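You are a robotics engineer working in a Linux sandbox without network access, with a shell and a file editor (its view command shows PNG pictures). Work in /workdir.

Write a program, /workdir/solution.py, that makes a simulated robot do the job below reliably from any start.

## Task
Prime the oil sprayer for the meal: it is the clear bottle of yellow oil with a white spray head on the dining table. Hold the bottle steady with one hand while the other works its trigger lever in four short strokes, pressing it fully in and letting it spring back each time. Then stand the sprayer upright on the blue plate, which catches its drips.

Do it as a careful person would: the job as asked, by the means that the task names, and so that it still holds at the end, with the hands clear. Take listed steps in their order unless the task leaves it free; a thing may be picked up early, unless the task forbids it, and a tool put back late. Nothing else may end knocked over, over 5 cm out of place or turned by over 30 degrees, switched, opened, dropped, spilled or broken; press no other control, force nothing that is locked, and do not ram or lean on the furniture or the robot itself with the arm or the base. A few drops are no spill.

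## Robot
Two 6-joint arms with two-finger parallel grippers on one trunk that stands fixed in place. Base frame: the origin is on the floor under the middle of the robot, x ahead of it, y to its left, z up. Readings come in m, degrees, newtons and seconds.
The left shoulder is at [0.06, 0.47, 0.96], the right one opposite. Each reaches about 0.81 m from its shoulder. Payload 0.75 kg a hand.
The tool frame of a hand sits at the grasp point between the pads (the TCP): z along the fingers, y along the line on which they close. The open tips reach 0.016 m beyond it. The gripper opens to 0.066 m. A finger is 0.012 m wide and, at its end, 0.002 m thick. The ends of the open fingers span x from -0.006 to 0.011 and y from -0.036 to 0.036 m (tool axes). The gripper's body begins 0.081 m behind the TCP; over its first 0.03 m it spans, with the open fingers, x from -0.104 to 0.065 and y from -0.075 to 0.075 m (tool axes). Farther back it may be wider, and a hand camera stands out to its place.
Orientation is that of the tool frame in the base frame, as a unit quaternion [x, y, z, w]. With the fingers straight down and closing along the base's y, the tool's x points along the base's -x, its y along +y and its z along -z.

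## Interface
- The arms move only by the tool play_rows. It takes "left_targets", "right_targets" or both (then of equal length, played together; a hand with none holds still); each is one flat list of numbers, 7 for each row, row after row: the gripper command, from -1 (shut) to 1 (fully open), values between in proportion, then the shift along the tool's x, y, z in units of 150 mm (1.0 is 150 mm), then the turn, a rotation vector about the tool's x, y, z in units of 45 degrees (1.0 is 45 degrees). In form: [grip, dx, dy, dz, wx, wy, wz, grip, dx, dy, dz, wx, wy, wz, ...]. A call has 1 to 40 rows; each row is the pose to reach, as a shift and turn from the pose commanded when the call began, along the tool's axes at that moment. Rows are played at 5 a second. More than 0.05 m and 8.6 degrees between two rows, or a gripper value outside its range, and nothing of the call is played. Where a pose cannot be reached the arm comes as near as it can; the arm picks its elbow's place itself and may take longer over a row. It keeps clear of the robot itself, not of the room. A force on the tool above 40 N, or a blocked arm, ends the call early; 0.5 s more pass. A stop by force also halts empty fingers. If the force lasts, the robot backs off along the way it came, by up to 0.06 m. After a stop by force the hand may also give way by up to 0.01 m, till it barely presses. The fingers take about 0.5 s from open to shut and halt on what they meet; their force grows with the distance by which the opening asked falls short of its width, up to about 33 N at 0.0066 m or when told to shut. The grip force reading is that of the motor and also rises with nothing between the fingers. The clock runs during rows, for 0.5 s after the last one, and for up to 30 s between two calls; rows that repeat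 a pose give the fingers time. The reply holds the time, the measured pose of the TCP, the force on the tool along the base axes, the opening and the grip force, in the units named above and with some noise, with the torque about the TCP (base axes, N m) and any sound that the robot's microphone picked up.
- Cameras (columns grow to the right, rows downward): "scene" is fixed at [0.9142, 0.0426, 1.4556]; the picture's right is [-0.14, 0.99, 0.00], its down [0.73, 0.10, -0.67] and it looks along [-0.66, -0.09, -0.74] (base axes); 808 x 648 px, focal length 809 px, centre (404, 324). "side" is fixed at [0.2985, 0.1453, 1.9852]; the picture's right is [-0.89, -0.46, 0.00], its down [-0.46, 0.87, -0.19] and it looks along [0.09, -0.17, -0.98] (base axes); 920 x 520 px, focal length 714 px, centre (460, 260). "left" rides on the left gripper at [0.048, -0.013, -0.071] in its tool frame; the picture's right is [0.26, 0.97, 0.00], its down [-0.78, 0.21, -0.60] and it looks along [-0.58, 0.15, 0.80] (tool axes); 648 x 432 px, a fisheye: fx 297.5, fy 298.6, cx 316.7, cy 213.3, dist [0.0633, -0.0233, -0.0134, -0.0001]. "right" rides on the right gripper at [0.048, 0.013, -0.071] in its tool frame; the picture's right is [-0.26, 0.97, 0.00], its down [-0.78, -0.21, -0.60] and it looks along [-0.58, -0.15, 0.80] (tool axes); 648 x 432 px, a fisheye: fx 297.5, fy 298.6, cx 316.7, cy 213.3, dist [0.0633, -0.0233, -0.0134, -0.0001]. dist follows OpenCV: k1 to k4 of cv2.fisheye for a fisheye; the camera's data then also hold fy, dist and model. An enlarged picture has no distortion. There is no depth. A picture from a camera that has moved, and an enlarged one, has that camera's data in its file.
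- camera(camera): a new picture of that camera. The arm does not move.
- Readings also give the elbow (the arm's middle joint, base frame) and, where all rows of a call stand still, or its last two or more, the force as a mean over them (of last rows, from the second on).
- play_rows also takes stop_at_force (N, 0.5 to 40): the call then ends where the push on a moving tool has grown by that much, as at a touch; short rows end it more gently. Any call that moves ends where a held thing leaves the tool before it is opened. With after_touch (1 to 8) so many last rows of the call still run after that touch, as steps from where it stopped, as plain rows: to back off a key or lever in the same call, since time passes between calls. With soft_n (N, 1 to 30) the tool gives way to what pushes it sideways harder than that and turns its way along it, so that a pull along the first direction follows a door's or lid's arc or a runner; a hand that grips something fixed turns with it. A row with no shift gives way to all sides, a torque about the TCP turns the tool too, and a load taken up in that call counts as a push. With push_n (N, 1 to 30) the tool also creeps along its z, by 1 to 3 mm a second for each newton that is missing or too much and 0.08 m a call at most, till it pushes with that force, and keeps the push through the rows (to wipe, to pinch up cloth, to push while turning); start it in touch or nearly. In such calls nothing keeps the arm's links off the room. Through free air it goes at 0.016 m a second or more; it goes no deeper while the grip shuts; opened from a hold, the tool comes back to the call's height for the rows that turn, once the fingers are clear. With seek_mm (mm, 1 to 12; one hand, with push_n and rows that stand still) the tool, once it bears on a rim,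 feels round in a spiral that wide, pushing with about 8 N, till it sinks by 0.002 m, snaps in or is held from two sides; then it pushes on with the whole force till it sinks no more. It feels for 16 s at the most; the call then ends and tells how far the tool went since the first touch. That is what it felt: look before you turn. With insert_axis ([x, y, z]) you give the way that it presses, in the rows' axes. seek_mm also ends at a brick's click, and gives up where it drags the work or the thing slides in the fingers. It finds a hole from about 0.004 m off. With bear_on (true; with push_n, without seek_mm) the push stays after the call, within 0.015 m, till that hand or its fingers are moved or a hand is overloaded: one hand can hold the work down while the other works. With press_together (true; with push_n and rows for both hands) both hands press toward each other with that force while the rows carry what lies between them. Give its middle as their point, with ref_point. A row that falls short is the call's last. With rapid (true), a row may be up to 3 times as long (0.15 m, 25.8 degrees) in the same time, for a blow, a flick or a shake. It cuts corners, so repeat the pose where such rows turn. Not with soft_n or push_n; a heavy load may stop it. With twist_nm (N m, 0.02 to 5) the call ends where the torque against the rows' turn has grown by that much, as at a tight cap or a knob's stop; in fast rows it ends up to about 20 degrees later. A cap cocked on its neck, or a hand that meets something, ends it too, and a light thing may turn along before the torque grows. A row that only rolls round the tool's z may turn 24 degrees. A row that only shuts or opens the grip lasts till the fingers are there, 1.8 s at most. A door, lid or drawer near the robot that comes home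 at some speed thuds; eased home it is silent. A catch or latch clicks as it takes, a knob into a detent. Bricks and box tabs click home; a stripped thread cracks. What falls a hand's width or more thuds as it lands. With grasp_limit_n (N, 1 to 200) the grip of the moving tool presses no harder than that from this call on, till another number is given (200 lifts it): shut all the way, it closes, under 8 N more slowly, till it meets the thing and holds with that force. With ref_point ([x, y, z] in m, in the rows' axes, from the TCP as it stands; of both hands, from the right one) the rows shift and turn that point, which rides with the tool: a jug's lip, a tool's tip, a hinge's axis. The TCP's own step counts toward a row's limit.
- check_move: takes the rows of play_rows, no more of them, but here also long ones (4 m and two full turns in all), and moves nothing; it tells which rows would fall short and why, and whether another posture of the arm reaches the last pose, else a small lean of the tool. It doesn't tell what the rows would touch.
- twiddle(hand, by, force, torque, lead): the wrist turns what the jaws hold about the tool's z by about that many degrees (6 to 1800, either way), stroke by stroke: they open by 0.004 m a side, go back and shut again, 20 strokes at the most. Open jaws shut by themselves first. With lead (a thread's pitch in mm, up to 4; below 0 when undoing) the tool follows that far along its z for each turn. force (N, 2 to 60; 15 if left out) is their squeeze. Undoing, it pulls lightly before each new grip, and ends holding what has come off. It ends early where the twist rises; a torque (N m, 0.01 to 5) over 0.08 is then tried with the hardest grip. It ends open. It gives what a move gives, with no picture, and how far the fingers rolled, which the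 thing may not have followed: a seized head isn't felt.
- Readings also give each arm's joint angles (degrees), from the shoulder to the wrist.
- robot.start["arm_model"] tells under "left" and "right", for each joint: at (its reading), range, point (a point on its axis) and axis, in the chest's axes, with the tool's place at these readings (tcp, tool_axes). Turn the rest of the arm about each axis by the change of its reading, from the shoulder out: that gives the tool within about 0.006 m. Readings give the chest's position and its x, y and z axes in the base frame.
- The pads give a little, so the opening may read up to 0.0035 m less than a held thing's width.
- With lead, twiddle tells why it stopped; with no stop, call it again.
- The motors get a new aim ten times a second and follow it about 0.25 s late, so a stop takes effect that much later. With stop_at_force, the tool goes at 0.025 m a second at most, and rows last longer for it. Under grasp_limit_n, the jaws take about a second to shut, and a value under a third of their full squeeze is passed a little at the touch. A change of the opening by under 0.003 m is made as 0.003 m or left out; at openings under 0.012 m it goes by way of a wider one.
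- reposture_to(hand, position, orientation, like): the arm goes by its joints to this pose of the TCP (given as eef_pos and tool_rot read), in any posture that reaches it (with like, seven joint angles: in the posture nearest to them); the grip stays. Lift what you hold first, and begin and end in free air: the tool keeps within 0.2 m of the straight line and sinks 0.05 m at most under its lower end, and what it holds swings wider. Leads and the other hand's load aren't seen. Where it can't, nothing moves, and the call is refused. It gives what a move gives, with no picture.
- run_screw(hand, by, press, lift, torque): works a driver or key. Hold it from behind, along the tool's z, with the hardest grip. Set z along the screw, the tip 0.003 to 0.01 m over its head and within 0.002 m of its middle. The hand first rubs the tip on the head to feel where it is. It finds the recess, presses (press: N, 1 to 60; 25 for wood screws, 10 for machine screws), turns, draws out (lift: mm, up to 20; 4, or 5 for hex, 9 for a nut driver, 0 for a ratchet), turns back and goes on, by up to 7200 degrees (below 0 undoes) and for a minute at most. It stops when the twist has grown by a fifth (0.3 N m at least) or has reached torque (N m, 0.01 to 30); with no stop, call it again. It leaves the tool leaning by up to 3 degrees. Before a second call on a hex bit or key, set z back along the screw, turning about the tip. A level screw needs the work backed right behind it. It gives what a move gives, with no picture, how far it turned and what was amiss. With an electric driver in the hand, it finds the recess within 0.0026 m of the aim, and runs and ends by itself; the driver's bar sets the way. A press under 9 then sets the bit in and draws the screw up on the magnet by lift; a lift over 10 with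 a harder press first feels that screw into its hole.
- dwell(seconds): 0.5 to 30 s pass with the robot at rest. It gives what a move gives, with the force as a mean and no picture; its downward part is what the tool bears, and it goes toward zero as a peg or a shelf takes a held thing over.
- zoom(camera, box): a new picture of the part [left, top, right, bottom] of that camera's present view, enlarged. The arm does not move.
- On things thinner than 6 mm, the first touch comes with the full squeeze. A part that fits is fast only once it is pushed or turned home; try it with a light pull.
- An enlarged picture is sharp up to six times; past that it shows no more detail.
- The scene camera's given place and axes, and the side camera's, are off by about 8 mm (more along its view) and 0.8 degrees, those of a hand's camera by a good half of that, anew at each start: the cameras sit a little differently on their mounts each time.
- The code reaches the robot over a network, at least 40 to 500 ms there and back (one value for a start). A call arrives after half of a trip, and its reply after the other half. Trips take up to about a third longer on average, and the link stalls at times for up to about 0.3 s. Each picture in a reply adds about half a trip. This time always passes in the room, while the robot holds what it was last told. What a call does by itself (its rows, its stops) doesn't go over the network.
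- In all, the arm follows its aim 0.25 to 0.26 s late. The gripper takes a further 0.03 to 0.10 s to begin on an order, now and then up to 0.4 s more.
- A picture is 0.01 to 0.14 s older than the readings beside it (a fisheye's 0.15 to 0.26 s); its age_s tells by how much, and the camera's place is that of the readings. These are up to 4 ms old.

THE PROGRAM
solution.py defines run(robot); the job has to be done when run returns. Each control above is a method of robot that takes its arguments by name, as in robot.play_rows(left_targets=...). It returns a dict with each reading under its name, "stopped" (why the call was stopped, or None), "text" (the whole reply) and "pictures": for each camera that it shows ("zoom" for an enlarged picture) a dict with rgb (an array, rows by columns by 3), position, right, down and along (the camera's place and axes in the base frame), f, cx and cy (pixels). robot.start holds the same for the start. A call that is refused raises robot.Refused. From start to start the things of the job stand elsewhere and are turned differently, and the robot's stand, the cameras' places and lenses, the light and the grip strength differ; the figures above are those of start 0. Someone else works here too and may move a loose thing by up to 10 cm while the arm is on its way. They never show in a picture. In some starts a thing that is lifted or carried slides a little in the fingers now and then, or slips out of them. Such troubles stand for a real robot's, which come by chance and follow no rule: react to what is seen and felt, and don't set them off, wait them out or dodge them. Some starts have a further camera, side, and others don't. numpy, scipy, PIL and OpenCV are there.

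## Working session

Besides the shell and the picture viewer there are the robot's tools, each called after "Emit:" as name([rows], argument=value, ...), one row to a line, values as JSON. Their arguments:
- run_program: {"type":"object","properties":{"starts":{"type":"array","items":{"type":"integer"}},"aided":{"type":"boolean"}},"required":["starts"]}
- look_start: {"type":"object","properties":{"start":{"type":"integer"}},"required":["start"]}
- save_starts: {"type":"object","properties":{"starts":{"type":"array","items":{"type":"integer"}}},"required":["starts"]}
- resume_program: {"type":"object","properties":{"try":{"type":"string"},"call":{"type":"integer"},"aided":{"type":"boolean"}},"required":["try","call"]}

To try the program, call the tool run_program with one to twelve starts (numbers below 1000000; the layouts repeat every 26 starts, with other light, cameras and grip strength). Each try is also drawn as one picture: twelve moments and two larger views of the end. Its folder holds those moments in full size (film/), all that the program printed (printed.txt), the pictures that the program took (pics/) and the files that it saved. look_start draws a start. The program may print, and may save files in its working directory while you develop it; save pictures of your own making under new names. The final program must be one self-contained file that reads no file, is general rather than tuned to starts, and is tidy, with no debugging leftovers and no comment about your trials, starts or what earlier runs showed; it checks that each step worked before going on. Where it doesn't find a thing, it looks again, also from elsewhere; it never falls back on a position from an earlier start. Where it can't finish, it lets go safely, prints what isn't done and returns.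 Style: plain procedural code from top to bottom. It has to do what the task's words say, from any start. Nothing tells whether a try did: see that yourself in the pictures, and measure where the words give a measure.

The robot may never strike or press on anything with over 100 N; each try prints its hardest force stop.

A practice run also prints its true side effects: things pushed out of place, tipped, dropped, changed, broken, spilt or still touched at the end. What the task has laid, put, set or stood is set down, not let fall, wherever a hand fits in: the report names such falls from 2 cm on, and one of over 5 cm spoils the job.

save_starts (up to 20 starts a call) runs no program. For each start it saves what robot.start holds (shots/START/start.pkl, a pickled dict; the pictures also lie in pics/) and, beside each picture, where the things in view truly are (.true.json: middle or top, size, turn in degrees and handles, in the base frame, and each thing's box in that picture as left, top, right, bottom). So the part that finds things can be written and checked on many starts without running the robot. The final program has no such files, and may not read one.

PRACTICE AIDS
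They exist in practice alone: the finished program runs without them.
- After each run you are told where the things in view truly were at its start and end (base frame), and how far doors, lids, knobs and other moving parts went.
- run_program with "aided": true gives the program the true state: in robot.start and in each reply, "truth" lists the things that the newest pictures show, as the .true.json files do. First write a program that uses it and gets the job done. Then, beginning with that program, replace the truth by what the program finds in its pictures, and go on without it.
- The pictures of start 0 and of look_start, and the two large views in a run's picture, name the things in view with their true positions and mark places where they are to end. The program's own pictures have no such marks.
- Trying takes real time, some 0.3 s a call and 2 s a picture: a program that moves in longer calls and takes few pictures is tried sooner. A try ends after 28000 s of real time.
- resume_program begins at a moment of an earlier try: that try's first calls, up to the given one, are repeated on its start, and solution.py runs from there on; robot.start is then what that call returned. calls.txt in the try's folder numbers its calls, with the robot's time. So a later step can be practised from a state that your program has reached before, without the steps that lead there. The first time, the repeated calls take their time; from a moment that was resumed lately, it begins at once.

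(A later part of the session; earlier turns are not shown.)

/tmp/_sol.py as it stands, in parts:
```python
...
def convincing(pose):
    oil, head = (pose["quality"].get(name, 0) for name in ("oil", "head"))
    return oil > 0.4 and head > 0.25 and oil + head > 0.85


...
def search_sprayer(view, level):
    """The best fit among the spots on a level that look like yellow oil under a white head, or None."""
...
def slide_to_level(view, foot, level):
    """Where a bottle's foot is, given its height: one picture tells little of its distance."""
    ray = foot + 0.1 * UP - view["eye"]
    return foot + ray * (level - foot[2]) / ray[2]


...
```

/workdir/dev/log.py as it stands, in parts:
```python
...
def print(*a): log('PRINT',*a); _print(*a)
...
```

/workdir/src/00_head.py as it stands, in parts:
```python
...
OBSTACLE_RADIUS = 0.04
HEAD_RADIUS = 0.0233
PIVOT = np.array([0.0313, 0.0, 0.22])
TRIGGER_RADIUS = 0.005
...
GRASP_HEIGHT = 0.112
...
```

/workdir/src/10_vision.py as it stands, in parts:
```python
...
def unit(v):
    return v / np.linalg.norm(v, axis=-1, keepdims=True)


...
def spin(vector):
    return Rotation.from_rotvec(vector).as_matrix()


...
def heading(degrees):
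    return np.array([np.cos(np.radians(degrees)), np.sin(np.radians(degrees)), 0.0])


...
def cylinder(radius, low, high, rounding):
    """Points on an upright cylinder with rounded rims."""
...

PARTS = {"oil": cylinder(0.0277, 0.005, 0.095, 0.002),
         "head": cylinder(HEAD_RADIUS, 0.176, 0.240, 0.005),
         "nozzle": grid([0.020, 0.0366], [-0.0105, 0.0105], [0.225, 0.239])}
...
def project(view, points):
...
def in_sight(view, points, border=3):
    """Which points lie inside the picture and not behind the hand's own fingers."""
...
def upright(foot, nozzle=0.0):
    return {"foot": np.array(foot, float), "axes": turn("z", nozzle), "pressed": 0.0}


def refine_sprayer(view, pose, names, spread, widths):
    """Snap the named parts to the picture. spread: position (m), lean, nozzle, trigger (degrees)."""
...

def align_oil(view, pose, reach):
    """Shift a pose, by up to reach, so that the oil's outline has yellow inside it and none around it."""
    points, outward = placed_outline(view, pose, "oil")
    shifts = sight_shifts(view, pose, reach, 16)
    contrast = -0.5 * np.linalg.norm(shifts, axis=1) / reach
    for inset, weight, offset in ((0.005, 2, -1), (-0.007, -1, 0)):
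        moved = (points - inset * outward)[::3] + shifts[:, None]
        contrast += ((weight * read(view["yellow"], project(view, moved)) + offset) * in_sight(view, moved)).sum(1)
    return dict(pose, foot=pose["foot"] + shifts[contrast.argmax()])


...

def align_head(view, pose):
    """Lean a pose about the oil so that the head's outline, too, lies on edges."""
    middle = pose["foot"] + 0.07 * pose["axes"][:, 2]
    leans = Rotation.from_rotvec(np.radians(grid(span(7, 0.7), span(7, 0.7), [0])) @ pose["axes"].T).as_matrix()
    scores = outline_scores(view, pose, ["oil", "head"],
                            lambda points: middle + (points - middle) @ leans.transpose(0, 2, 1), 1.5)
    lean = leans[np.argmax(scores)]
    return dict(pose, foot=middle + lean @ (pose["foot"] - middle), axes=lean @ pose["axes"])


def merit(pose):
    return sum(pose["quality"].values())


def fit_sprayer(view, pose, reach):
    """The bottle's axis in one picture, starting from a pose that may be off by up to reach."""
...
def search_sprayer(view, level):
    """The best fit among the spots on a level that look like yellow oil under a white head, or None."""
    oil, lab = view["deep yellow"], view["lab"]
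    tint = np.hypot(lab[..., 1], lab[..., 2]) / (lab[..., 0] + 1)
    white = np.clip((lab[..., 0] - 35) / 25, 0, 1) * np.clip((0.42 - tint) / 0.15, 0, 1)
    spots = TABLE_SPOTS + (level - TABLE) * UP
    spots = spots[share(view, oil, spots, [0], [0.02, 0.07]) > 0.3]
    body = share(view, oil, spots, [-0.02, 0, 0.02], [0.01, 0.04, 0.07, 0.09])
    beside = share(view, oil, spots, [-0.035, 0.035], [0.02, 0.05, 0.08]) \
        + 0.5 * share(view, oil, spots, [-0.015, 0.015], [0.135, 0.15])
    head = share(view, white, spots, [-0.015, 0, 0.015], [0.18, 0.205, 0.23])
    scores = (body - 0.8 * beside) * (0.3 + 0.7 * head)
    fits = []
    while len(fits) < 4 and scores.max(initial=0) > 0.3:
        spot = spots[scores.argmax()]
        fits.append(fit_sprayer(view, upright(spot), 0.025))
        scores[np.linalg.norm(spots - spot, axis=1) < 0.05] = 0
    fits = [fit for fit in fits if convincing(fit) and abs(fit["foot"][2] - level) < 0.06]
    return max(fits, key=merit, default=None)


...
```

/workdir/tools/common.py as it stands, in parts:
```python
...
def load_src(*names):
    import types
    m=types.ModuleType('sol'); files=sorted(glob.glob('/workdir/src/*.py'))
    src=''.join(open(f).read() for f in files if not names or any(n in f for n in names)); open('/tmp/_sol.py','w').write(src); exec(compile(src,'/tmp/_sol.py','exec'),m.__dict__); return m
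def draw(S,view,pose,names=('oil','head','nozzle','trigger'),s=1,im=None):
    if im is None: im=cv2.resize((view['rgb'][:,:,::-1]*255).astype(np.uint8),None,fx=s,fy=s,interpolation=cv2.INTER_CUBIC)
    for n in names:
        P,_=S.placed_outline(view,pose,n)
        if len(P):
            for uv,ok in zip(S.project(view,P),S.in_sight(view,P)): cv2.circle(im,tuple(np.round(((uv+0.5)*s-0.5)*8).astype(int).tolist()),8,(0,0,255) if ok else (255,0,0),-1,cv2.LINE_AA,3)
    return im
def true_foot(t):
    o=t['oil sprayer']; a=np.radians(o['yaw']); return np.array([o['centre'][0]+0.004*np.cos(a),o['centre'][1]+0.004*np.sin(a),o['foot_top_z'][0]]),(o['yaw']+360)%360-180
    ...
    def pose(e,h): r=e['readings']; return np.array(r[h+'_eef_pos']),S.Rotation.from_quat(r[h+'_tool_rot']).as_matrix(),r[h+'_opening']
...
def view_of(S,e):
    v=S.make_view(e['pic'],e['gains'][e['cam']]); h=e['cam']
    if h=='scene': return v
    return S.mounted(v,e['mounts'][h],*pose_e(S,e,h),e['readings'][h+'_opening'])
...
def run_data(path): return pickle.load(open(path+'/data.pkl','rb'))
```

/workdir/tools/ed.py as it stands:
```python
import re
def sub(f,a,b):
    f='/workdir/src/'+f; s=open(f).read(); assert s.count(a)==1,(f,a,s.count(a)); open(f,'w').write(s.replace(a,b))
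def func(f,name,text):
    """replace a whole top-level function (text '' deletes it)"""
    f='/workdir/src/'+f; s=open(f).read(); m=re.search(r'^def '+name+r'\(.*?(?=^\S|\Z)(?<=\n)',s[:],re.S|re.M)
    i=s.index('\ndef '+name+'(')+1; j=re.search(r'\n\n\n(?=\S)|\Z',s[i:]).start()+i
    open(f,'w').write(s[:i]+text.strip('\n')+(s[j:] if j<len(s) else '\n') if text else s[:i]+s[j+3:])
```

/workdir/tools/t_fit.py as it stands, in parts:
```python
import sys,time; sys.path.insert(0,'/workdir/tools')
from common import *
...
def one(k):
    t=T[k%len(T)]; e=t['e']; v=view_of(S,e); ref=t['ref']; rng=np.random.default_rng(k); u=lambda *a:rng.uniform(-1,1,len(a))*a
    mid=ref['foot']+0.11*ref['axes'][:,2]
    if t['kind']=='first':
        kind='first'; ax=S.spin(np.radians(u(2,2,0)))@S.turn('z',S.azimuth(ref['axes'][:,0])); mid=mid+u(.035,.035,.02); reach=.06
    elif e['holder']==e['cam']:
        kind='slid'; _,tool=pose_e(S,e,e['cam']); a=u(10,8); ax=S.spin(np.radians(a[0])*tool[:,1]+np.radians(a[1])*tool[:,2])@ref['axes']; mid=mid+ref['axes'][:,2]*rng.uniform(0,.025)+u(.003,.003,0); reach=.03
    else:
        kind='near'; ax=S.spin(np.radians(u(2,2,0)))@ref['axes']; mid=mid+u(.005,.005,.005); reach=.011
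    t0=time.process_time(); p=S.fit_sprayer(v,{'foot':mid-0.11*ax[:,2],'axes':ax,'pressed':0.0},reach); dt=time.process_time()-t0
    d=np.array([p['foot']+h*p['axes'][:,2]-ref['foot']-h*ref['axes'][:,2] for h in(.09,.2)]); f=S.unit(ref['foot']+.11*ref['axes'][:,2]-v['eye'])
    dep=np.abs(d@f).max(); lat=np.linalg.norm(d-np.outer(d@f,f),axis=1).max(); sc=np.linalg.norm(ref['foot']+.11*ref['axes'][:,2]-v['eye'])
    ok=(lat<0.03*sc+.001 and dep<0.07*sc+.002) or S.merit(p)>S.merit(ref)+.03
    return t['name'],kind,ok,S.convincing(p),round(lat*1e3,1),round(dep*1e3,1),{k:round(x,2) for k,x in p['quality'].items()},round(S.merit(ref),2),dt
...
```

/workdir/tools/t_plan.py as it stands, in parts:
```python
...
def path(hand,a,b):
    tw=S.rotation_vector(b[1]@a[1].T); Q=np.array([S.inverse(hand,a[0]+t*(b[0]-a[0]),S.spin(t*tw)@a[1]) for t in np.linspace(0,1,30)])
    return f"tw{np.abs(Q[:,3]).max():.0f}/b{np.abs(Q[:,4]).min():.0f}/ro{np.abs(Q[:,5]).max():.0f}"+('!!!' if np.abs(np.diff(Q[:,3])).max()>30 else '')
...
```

```bash
cd /workdir; cp src/10_vision.py bak/10_vision_ctx5a.py; cat > /tmp/e.py <<'E'
import sys; sys.path.insert(0,'/workdir/tools')
from ed import *
V='10_vision.py'
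func(V,'align_oil','''def silhouettes(view, feet, axes, radius, low, high):
    """For many poses of a cylinder at once: pixels on its outline, their outward normals and which are in sight."""
    height = ((view["eye"] - feet) * axes).sum(1, keepdims=True)
    radial = view["eye"] - feet - height * axes
    graze = np.arccos(np.minimum(radius / np.linalg.norm(radial, axis=1, keepdims=True), 1))
    part, level = np.linspace(0, 1, 7)[:-1], np.zeros(6)
    angles = np.hstack([graze + level, graze + part * (2 * np.pi * (height > high) - 2 * graze),
                        level - graze, part * (2 * graze - 2 * np.pi * (height < low)) - graze])[..., None]
    heights = low + (high - low) * np.hstack([part, level + 1, 1 - part, level])[:, None]
    toward = unit(radial)[:, None]
    corners = feet[:, None] + heights * axes[:, None] \\
        + radius * (np.cos(angles) * toward + np.sin(angles) * np.cross(axes[:, None], toward))
    pixels = project(view, corners)
    sides = np.roll(pixels, -1, 1) - pixels
    return pixels + sides / 2, unit(sides[..., ::-1] * [-1, 1]), in_sight(view, (corners + np.roll(corners, -1, 1)) / 2)


def oriented_edges(view):
    """Maps of edge strength, one for each of eight directions across the edge. Clutter scores near zero."""
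    if "edges" not in view:
        dx, dy = (cv2.Sobel(view["lab"], cv2.CV_32F, *order) / 16 for order in ((1, 0), (0, 1)))
        power = np.array([((dx * np.cos(a) + dy * np.sin(a)) ** 2).sum(-1) for a in np.arange(8) * np.pi / 8], np.float32)
        power = power / (1 + power) * (power / (power.max(0) + 1e-6)) ** 4
        view["edges"] = power - 0.7 * power.mean(0)
    return view["edges"]


def pose_scores(view, feet, axes, blur):
    """How well many poses agree with a picture, seen with a blur: yellow in the oil's outline, edges along the head's."""
    def at(pixels):
        return tuple(np.clip(np.round(pixels).astype(int), 0, view["size"] - 1).T[::-1].swapaxes(1, 2))

    def mean(values, seen):
        return (values * seen).sum(1) / (seen.sum(1) + 4)

    yellow = cv2.GaussianBlur(view["yellow"], (0, 0), blur / 2)
    pixels, normals, seen = silhouettes(view, feet, axes, OIL_RADIUS, *OIL_HEIGHTS)
    inside, outside = (yellow[at(pixels + side * (1 + blur) * normals)] for side in (-1, 1))
    edges = np.tanh(np.array([cv2.GaussianBlur(edge, (0, 0), blur) for edge in oriented_edges(view)]) * blur)

    def edge_score(pixels, normals, seen):
        direction = np.round(np.arctan2(normals[..., 1], normals[..., 0]) * 8 / np.pi).astype(int) % 8
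        return mean(edges[(direction, *at(pixels))], seen)

    return mean(1.3 * inside - outside, seen) + 0.6 * edge_score(pixels, normals, seen) \\
        + edge_score(*silhouettes(view, feet, axes, HEAD_RADIUS, *HEAD_HEIGHTS))
''')
func(V,'align_head','')
func(V,'fit_sprayer','''def fit_sprayer(view, pose, reach, lean):
    """The bottle's axis in one picture, from a pose that may be off by reach (one for each of its axes, or for all) and lean.

    A swarm of poses is thinned out and resampled ever more finely; its best members are snapped to the edges.
    """
    random = np.random.default_rng(0)
    middle = pose["foot"] + GRASP_HEIGHT * pose["axes"][:, 2]
    ranges = np.append(np.broadcast_to(reach, 3), np.radians([lean, lean]))
    pixel = np.linalg.norm(middle - view["eye"]) / view["focal"][0]
    swarm = random.uniform(-1, 1, (5000, 5))
    for spread in (0.16, 0.11, 0.07, 0.045, 0.03, 0.02):
        leans = spin((swarm * ranges)[:, 3:] @ pose["axes"].T[:2])
        axes = leans @ pose["axes"][:, 2]
        feet = middle + (swarm * ranges)[:, :3] @ pose["axes"].T - GRASP_HEIGHT * axes
        blur = np.clip(0.8 * spread * np.max(reach) / pixel, 1.5, 12)
        order = np.argsort(0.02 * (swarm ** 2).sum(1) - pose_scores(view, feet, axes, blur))
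        swarm = np.repeat(swarm[order[:120]], 12, 0) + random.normal(0, spread, (1440, 5)) * [1, 1, 1, 1.5, 1.5]
    return max((refine_sprayer(view, dict(pose, foot=feet[k], axes=leans[k] @ pose["axes"]), ["oil", "head"],
                               (0.01, 4, 1, 1), [4, 3, 2, 2]) for k in order[[0, 15]]), key=merit)
''')
sub(V,'fit_sprayer(view, upright(spot), 0.025)','fit_sprayer(view, upright(spot), 0.025, 7)')
sub('00_head.py','HEAD_RADIUS = 0.0233\n','OIL_RADIUS, OIL_HEIGHTS = 0.0277, (0.005, 0.095)\nHEAD_RADIUS, HEAD_HEIGHTS = 0.0233, (0.176, 0.24)\n')
sub('00_head.py','cylinder(0.0277, 0.005, 0.095, 0.002)','cylinder(OIL_RADIUS, *OIL_HEIGHTS, 0.002)')
sub('00_head.py','cylinder(HEAD_RADIUS, 0.176, 0.240, 0.005)','cylinder(HEAD_RADIUS, *HEAD_HEIGHTS, 0.005)')
E
python /tmp/e.py
sed -i "s/reach=.06$/reach=(.06,7)/; s/reach=.03$/reach=((.01,.01,.03),14)/; s/reach=.011$/reach=(.011,4)/; s/'pressed':0.0},reach)/'pressed':0.0},*reach)/" tools/t_fit.py
cat > /tmp/t2.py <<'E'
import sys,time; sys.path.insert(0,'/workdir/tools')
from common import *
S=load_src(); T=pickle.load(open('/workdir/exp/testset.pkl','rb')); ims=[]
for t in T[0],T[2]:
    v=view_of(S,t['e']); p=t['ref']; im=draw(S,v,p,())
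    for r,h in((S.OIL_RADIUS,S.OIL_HEIGHTS),(S.HEAD_RADIUS,S.HEAD_HEIGHTS)):
        px,n,seen=S.silhouettes(v,p['foot'][None],p['axes'][:,2][None],r,*h)
        c=px[0].mean(0); print(np.mean(((px[0]-c)*n[0]).sum(1)>0),seen.sum())
    print(S.pose_scores(v,p['foot'][None],p['axes'][:,2][None],3))
E
python /tmp/t2.py
```

```text
1.0 24
1.0 24
[1.80596429]
1.0 10
1.0 16
[1.31670599]Traceback (most recent call last):
  File "/tmp/e.py", line 74, in <module>
    sub('00_head.py','cylinder(0.0277, 0.005, 0.095, 0.002)','cylinder(OIL_RADIUS, *OIL_HEIGHTS, 0.002)')
    ~~~^^^^^^^^^^^^^^^^^^^^^^^^^^^^^^^^^^^^^^^^^^^^^^^^^^^^^^^^^^^^^^^^^^^^^^^^^^^^^^^^^^^^^^^^^^^^^^^^^^
  File "/workdir/tools/ed.py", line 3, in sub
    f='/workdir/src/'+f; s=open(f).read(); assert s.count(a)==1,(f,a,s.count(a)); open(f,'w').write(s.replace(a,b))
                                                  ^^^^^^^^^^^^^
AssertionError: ('/workdir/src/00_head.py', 'cylinder(0.0277, 0.005, 0.095, 0.002)', 0)
```

```bash
cd /workdir; python - <<'E'
import sys; sys.path.insert(0,'/workdir/tools')
from ed import *
V='10_vision.py'
sub(V,'cylinder(0.0277, 0.005, 0.095, 0.002)','cylinder(OIL_RADIUS, *OIL_HEIGHTS, 0.002)')
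sub(V,'cylinder(HEAD_RADIUS, 0.176, 0.240, 0.005)','cylinder(HEAD_RADIUS, *HEAD_HEIGHTS, 0.005)')
sub(V,'return v / np.linalg.norm(v, axis=-1, keepdims=True)','return v / (np.linalg.norm(v, axis=-1, keepdims=True) + 1e-15)')
E
export OMP_NUM_THREADS=1 OPENBLAS_NUM_THREADS=1; time python tools/t_fit.py 2
```

```text
first 100 good 100 right but rejected 0 wrong rejected 0 WRONG accepted 0 cpu 0.46
near 54 good 52 right but rejected 0 wrong rejected 0 WRONG accepted 2 cpu 0.41
slid 80 good 75 right but rejected 2 wrong rejected 0 WRONG accepted 3 cpu 0.48
015_start0:8 slid True False 2.0 5.9 {'oil': 0.3, 'head': 0.6} 1.26
017_start6:7 near False True 4.5 8.1 {'oil': 0.75, 'head': 0.33} 1.09
021_start10:19 slid False True 6.5 7.4 {'oil': 0.52, 'head': 0.34} 0.99
025_start13:72 slid False True 4.1 0.5 {'oil': 0.8, 'head': 0.41} 1.21
025_start24:35 slid True False 0.3 0.7 {'oil': 0.38, 'head': 0.55} 0.99
017_start6:7 near False True 5.6 4.0 {'oil': 0.77, 'head': 0.33} 1.09
021_start10:19 slid False True 4.3 5.7 {'oil': 0.45, 'head': 0.55} 0.99
real	0m57.235s
user	1m46.083s
sys	0m2.881s
```

```bash
cd /workdir; cat > tools/t_search.py <<'E'
import sys,time; sys.path.insert(0,'/workdir/tools')
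from common import *
from multiprocessing import Pool
S=load_src(); np.set_printoptions(suppress=True)
runs=[r for r in sorted(glob.glob('/workdir/runs/0*')) if int(os.path.basename(r)[:3])>=int(sys.argv[1]) and os.path.exists(r+'/data.pkl')]
def one(r):
    out=[]; n=0
    for i,e in enumerate(run_data(r)):
        if not isinstance(e,dict) or 'mounts' not in e or 'survey' not in e['tag'] or 'oil sprayer' not in e['truth']: continue
        n+=1
        if n>12 and n%5: continue
        v=view_of(S,e); f,nz=true_foot(e['truth']); fits=[]; _f=S.fit_sprayer
        S.fit_sprayer=lambda *a:(fits.append(_f(*a)),fits[-1])[1]
        S.search_sprayer(v,f[2] if e['holder'] else .75); S.fit_sprayer=_f
        tilt=e['truth']['oil sprayer'].get('tilt',0)
        for p in fits:
            d=np.linalg.norm((S.slide_to_level(v,p['foot'],f[2])-f)[:2])
            sc=S.pose_scores(v,p['foot'][None],p['axes'][:,2][None],2)[0]
            out.append((os.path.basename(r)+':'+str(i),e['cam'],d<.06 and tilt<20,round(d,3),p['quality'].get('oil',0),p['quality'].get('head',0),sc,p['foot'][2]-f[2],S.convincing(p)))
    return out
with Pool(2) as p: R=sum(p.map(one,runs),[])
for ok in(True,False):
    A=np.array([x[4:7] for x in R if x[2]==ok]); print(ok,len(A),'accepted',sum(x[8] for x in R if x[2]==ok)); print(np.round(np.percentile(np.c_[A,A[:,0]+A[:,1]],[0,5,25,50,75,95,100],axis=0).T,2))
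for x in R:
    if (not x[2] and x[4]+x[5]>.8) or (x[2] and x[4]+x[5]<.85): print(*x[:4],np.round(x[4:8],2))
E
export OMP_NUM_THREADS=1 OPENBLAS_NUM_THREADS=1; time python tools/t_search.py 15
```

```text
True 217 accepted 210
[[0.27 0.46 0.76 0.86 0.9  0.93 0.95]
 [0.35 0.45 0.57 0.64 0.79 0.82 0.86]
 [1.2  1.38 1.61 1.65 1.73 1.85 1.87]
 [0.68 1.11 1.33 1.51 1.61 1.71 1.74]]
False 138 accepted 48
[[0.17 0.2  0.35 0.42 0.58 0.82 0.87]
 [0.09 0.16 0.3  0.39 0.53 0.66 0.77]
 [0.57 0.66 0.83 0.92 1.21 1.63 1.7 ]
 [0.48 0.52 0.7  0.84 0.97 1.35 1.62]]
015_start0:1 right False 0.224 [0.33 0.5  0.85 0.  ]
015_start3:1 right False 0.122 [0.41 0.55 1.04 0.  ]
015_start4:1 right False 0.23 [0.33 0.56 0.99 0.02]
017_start0:1 right False 0.229 [0.34 0.5  0.78 0.01]
017_start13:1 right False 0.065 [0.8  0.49 1.61 0.01]
017_start13:1 right False 0.067 [0.76 0.54 1.6  0.02]
017_start18:1 right False 0.256 [0.41 0.59 0.99 0.01]
017_start3:1 right False 0.117 [0.46 0.61 0.93 0.01]
017_start6:0 scene True 0.017 [ 0.32  0.37  1.39 -0.01]
017_start6:1 right False 0.252 [ 0.38  0.44  0.93 -0.02]
021_start10:1 right False 0.142 [0.4  0.47 1.04 0.  ]
021_start12:1 right False 0.068 [0.84 0.77 1.66 0.03]
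021_start24:1 right False 0.206 [ 0.36  0.58  1.04 -0.  ]
021_start4:1 right False 0.228 [0.33 0.55 0.98 0.01]
021_start4:25 right False 0.411 [0.34 0.55 1.03 0.01]
021_start6:0 scene True 0.016 [ 0.34  0.37  1.38 -0.01]
021_start6:1 right False 0.247 [0.46 0.39 0.88 0.  ]
021_start6:1 right False 0.25 [ 0.39  0.46  0.93 -0.02]
021_start6:23 scene True 0.022 [ 0.43  0.35  1.36 -0.02]
021_start6:24 right False 0.427 [ 0.36  0.46  0.9  -0.01]
021_start8:1 right False 0.136 [ 0.4   0.42  0.9  -0.01]
021_start8:24 scene True 0.042 [ 0.27  0.48  1.2  -0.01]
021_start8:26 left False 0.075 [0.49 0.67 1.21 0.02]
021_start8:27 scene True 0.041 [ 0.3   0.46  1.22 -0.02]
021_start8:28 right False 0.07 [0.64 0.69 1.44 0.  ]
021_start8:28 right False 0.065 [ 0.64  0.48  1.44 -0.01]
021_start8:29 left False 0.072 [0.49 0.53 1.13 0.  ]
021_start8:30 scene True 0.042 [ 0.29  0.46  1.23 -0.02]
021_start8:31 right False 0.405 [ 0.42  0.67  1.19 -0.  ]
021_start8:32 left False 0.085 [0.44 0.52 1.24 0.01]
024_start25:1 right False 0.244 [ 0.46  0.38  0.88 -0.  ]
025_start0:1 right False 0.223 [0.45 0.59 1.18 0.03]
025_start0:29 right False 0.265 [0.37 0.52 0.93 0.01]
025_start10:1 right False 0.149 [0.48 0.34 0.84 0.  ]
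025_start10:10 right False 0.103 [0.62 0.51 1.37 0.04]
025_start10:10 right False 0.112 [ 0.68  0.57  1.29 -0.  ]
025_start10:14 right False 0.103 [0.63 0.54 1.41 0.04]
025_start10:14 right False 0.114 [0.67 0.32 1.35 0.01]
025_start10:18 right False 0.07 [0.4  0.5  0.98 0.03]
025_start10:18 right False 0.102 [0.65 0.53 1.4  0.04]
025_start10:18 right False 0.114 [ 0.68  0.52  1.29 -0.01]
025_start10:30 right False 0.102 [0.63 0.55 1.39 0.04]
025_start10:49 right False 0.079 [0.41 0.41 0.89 0.02]
025_start10:49 right False 0.111 [ 0.68  0.57  1.3  -0.  ]
025_start12:1 right False 0.067 [0.87 0.75 1.68 0.03]
025_start12:1 right False 0.183 [0.44 0.38 0.97 0.01]
025_start12:1 right False 0.068 [0.84 0.75 1.67 0.03]
025_start12:12 right False 0.068 [0.84 0.74 1.7  0.03]
025_start12:12 right False 0.185 [0.47 0.34 0.93 0.  ]
025_start12:24 left False 0.107 [0.6  0.38 0.81 0.  ]
025_start12:24 left False 0.117 [0.56 0.29 0.85 0.01]
025_start12:29 right False 0.097 [0.66 0.28 1.45 0.02]
025_start12:29 right False 0.1 [0.68 0.26 1.44 0.03]
025_start12:29 right False 0.186 [0.28 0.66 1.16 0.01]
025_start12:46 right False 0.114 [0.65 0.19 1.14 0.02]
025_start12:58 left False 0.11 [0.59 0.4  0.83 0.  ]
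025_start12:58 left False 0.12 [0.48 0.35 0.77 0.02]
025_start12:63 right False 0.097 [0.69 0.28 1.42 0.02]
025_start12:63 right False 0.184 [0.41 0.57 1.29 0.03]
025_start12:63 right False 0.093 [ 0.63  0.29  1.37 -0.  ]
025_start12:63 right False 0.099 [0.68 0.23 1.37 0.03]
025_start12:92 left False 0.108 [0.59 0.31 0.8  0.01]
025_start12:92 left False 0.114 [0.56 0.31 0.84 0.02]
025_start12:97 right False 0.098 [0.71 0.25 1.43 0.02]
025_start12:97 right False 0.094 [0.61 0.27 1.36 0.  ]
025_start12:97 right False 0.185 [0.44 0.61 1.24 0.04]
025_start12:108 left False 0.127 [0.28 0.61 1.1  0.02]
025_start13:1 right False 0.063 [0.77 0.54 1.61 0.01]
025_start13:1 right False 0.068 [0.84 0.52 1.58 0.02]
025_start13:4 right False 0.193 [0.44 0.36 0.96 0.01]
025_start13:8 right False 0.063 [0.82 0.51 1.63 0.01]
025_start13:8 right False 0.066 [0.82 0.53 1.63 0.02]
025_start13:12 right False 0.063 [0.82 0.56 1.65 0.01]
025_start13:12 right False 0.066 [0.86 0.57 1.65 0.02]
025_start13:23 right False 0.194 [0.42 0.38 0.95 0.01]
025_start13:41 right False 0.061 [0.78 0.53 1.62 0.  ]
025_start13:41 right False 0.067 [0.8  0.54 1.61 0.02]
025_start13:60 right False 0.289 [ 0.35  0.62  1.09 -0.01]
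025_start24:1 right False 0.205 [ 0.37  0.62  1.05 -0.  ]
025_start24:12 right False 0.242 [ 0.35  0.57  1.05 -0.01]
025_start24:19 right False 0.243 [ 0.37  0.59  1.05 -0.  ]
025_start24:28 right False 0.247 [ 0.36  0.61  1.06 -0.  ]
025_start25:1 right False 0.246 [ 0.39  0.45  0.94 -0.01]
025_start25:8 right False 0.244 [ 0.48  0.38  0.87 -0.  ]
025_start25:8 right False 0.243 [ 0.47  0.36  0.88 -0.01]
025_start25:17 right False 0.249 [ 0.37  0.47  0.9  -0.01]
025_start25:24 right False 0.245 [ 0.47  0.39  0.87 -0.01]
025_start25:24 right False 0.244 [ 0.48  0.39  0.89 -0.02]
real	1m35.189s
user	2m15.908s
sys	0m6.343s
```

```bash
cd /workdir; python - <<'E'
import sys; sys.path.insert(0,'/workdir/tools')
from ed import *
V='10_vision.py'
sub(V,'''    return max((refine_sprayer(view, dict(pose, foot=feet[k], axes=leans[k] @ pose["axes"]), ["oil", "head"],
                               (0.01, 4, 1, 1), [4, 3, 2, 2]) for k in order[[0, 15]]), key=merit)
''','''    starts = [pose] + [dict(pose, foot=feet[k], axes=leans[k] @ pose["axes"]) for k in order[[0, 15]]]
    fits = [refine_sprayer(view, start, ["oil", "head"], (0.01, 4, 1, 1), [4, 3, 2, 2]) for start in starts]
    for fit in fits:
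        fit["quality"]["match"] = pose_scores(view, fit["foot"][None], fit["axes"].T[2:], 2.0)[0]
    return max(fits, key=merit)
''')
E
cat > /tmp/t3.py <<'E'
import sys,time; sys.path.insert(0,'/workdir/tools')
from common import *
from multiprocessing import Pool
S=load_src(); T=[t for t in pickle.load(open('/workdir/exp/testset.pkl','rb')) if t['name'] not in('021_start12:12','025_start12:20','025_start12:21')]
def one(k):
    t=T[k]; v=view_of(S,t['e']); ref=t['ref']; rng=np.random.default_rng(k); first=t['kind']=='first'
    a=S.fit_sprayer(v,ref,.01,4); d=S.heading(rng.uniform(0,360))*(.11 if first else .05)
    b=S.fit_sprayer(v,dict(ref,foot=ref['foot']+d),.06 if first else .012,7)
    q=lambda p:[p['quality'].get(n,0) for n in('oil','head','match')]+[S.merit(p)]
    return first,q(a),q(b),np.linalg.norm(b['foot']-ref['foot'])
with Pool(2) as p: R=p.map(one,range(len(T)))
for first in(1,0):
    print('first' if first else 'near')
    print(np.round(np.percentile([r[1] for r in R if r[0]==first],[0,5,25,50,100],axis=0).T,2))
    print('false'); print(np.round(np.percentile([r[2] for r in R if r[0]==first and r[3]>.02],[0,50,75,95,100],axis=0).T,2))
E
export OMP_NUM_THREADS=1 OPENBLAS_NUM_THREADS=1; python /tmp/t3.py
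```

```text
first
[[0.52 0.61 0.65 0.69 0.86]
 [0.33 0.43 0.51 0.59 0.82]
 [1.17 1.22 1.45 1.53 1.67]
 [2.23 2.29 2.65 2.83 3.09]]
false
[[0.   0.3  0.39 0.43 0.53]
 [0.17 0.55 0.62 0.88 0.91]
 [0.48 0.92 1.08 1.28 1.37]
 [1.05 1.79 2.   2.35 2.45]]
near
[[0.4  0.46 0.62 0.72 0.87]
 [0.29 0.35 0.49 0.59 0.76]
 [0.94 1.08 1.18 1.27 1.66]
 [1.97 2.07 2.36 2.56 3.03]]
false
[[0.04 0.17 0.29 0.43 0.57]
 [0.04 0.3  0.36 0.51 0.67]
 [0.29 0.59 0.7  0.91 1.07]
 [0.63 1.11 1.26 1.58 1.75]]
```

```bash
cd /workdir; ls; wc -l src/*.py dev/*.py; cat src/00_head.py
```

```text
__pycache__
bak
dev
exp
pics
runs
shots
solution.py
src
start0
tools
   69 src/00_head.py
  490 src/10_vision.py
  158 src/20_motion.py
  120 src/30_plan.py
  377 src/40_job.py
   38 dev/collect.py
   79 dev/log.py
   20 dev/x1.py
   17 dev/x2.py
   12 dev/x3.py
   22 dev/x4.py
   25 dev/x5.py
   16 dev/x6.py
   11 dev/x7.py
 1454 total
from contextlib import suppress
from types import SimpleNamespace

import cv2
import numpy as np
from scipy.ndimage import gaussian_filter1d, map_coordinates, maximum_filter1d
from scipy.spatial.transform import Rotation

UP = np.array([0.0, 0.0, 1.0])
TABLE = 0.75
PLATE_RADIUS = 0.105
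PLATE_RIM = 0.02
PLATE_FLOOR = 0.008
OBSTACLE_RADIUS = 0.04
OIL_RADIUS, OIL_HEIGHTS = 0.0277, (0.005, 0.095)
HEAD_RADIUS, HEAD_HEIGHTS = 0.0233, (0.176, 0.24)
PIVOT = np.array([0.0313, 0.0, 0.22])
TRIGGER_RADIUS = 0.005
TRIGGER_LENGTH = 0.054
TRIGGER_SLANT = 19.0
TRIGGER_IN = 19.3
TRIGGER_OUT = 6.0
NOZZLE_ANGLES = np.arange(-180, 180, 4)
FINGER = np.array([[-0.0223, 0.0056, -0.04], [-0.0018, 0.0, 0.0178], [0.0079, 0.0, 0.0178],
                   [0.0079, 0.0027, 0.0178], [0.0162, 0.0191, -0.022]])

SIDE = {"left": 1, "right": -1}
OTHER = {"left": "right", "right": "left"}
SHOULDER = {hand: np.array([0.06, 0.47 * side, 0.96]) for hand, side in SIDE.items()}
MIRROR = {"left": np.array([-1, 1, 1, -1, 1, -1]), "right": np.ones(6)}
UPPER_ARM = np.array([0.06, 0.0, 0.3])
FOREARM = 0.3
HAND = 0.2
SAG = np.array([0.0, -1.3, -0.55, 0.0, 0.0, 0.0])
SLACK = np.array([0.15, 1.05, 0.5, 0.0, 0.0, 0.0])
SLACK_GAIN = 10
GIVE = np.array([0.38, 0.32, 0.3, 0.45, 0.45, 3.0])
WEIGHT = 3.5
ROW_UNITS = np.repeat([0.15, np.radians(45)], 3)

PLATFORM_FRONT = 0.18
GRASP_HEIGHT = 0.112
GRASP_PITCH = 15
LOOK_PITCH = 30
LOOK_DISTANCE = 0.14
PRESS_HEIGHT = 0.18
PRESS_OVERLAP = 0.004
LIGHTEST_PUSH = 8
HARDEST_PUSH = 24
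PRESS_ROLL = 6
PRESS_PITCH = 8
FINGER_WEDGE = 4
HOVER = 0.045
LEG = 0.05
DIRECTIONS = np.arange(-150, 151, 5)
REGRASP_COST = 2.5
CLEARANCE = 0.17
LOOKOUTS = [(40, -18, 87, -3, 93, 10), (29, -3, 70, 3, 108, -30), (13, 13, 49, 10, 113, -63)]
HELD_OPENING = 0.058
GREATEST_SKEW = 16
READY_GAP = 0.072
STROKES = 4
ATTEMPTS = 14


class Trouble(Exception):
    """A step did not go as planned."""
```

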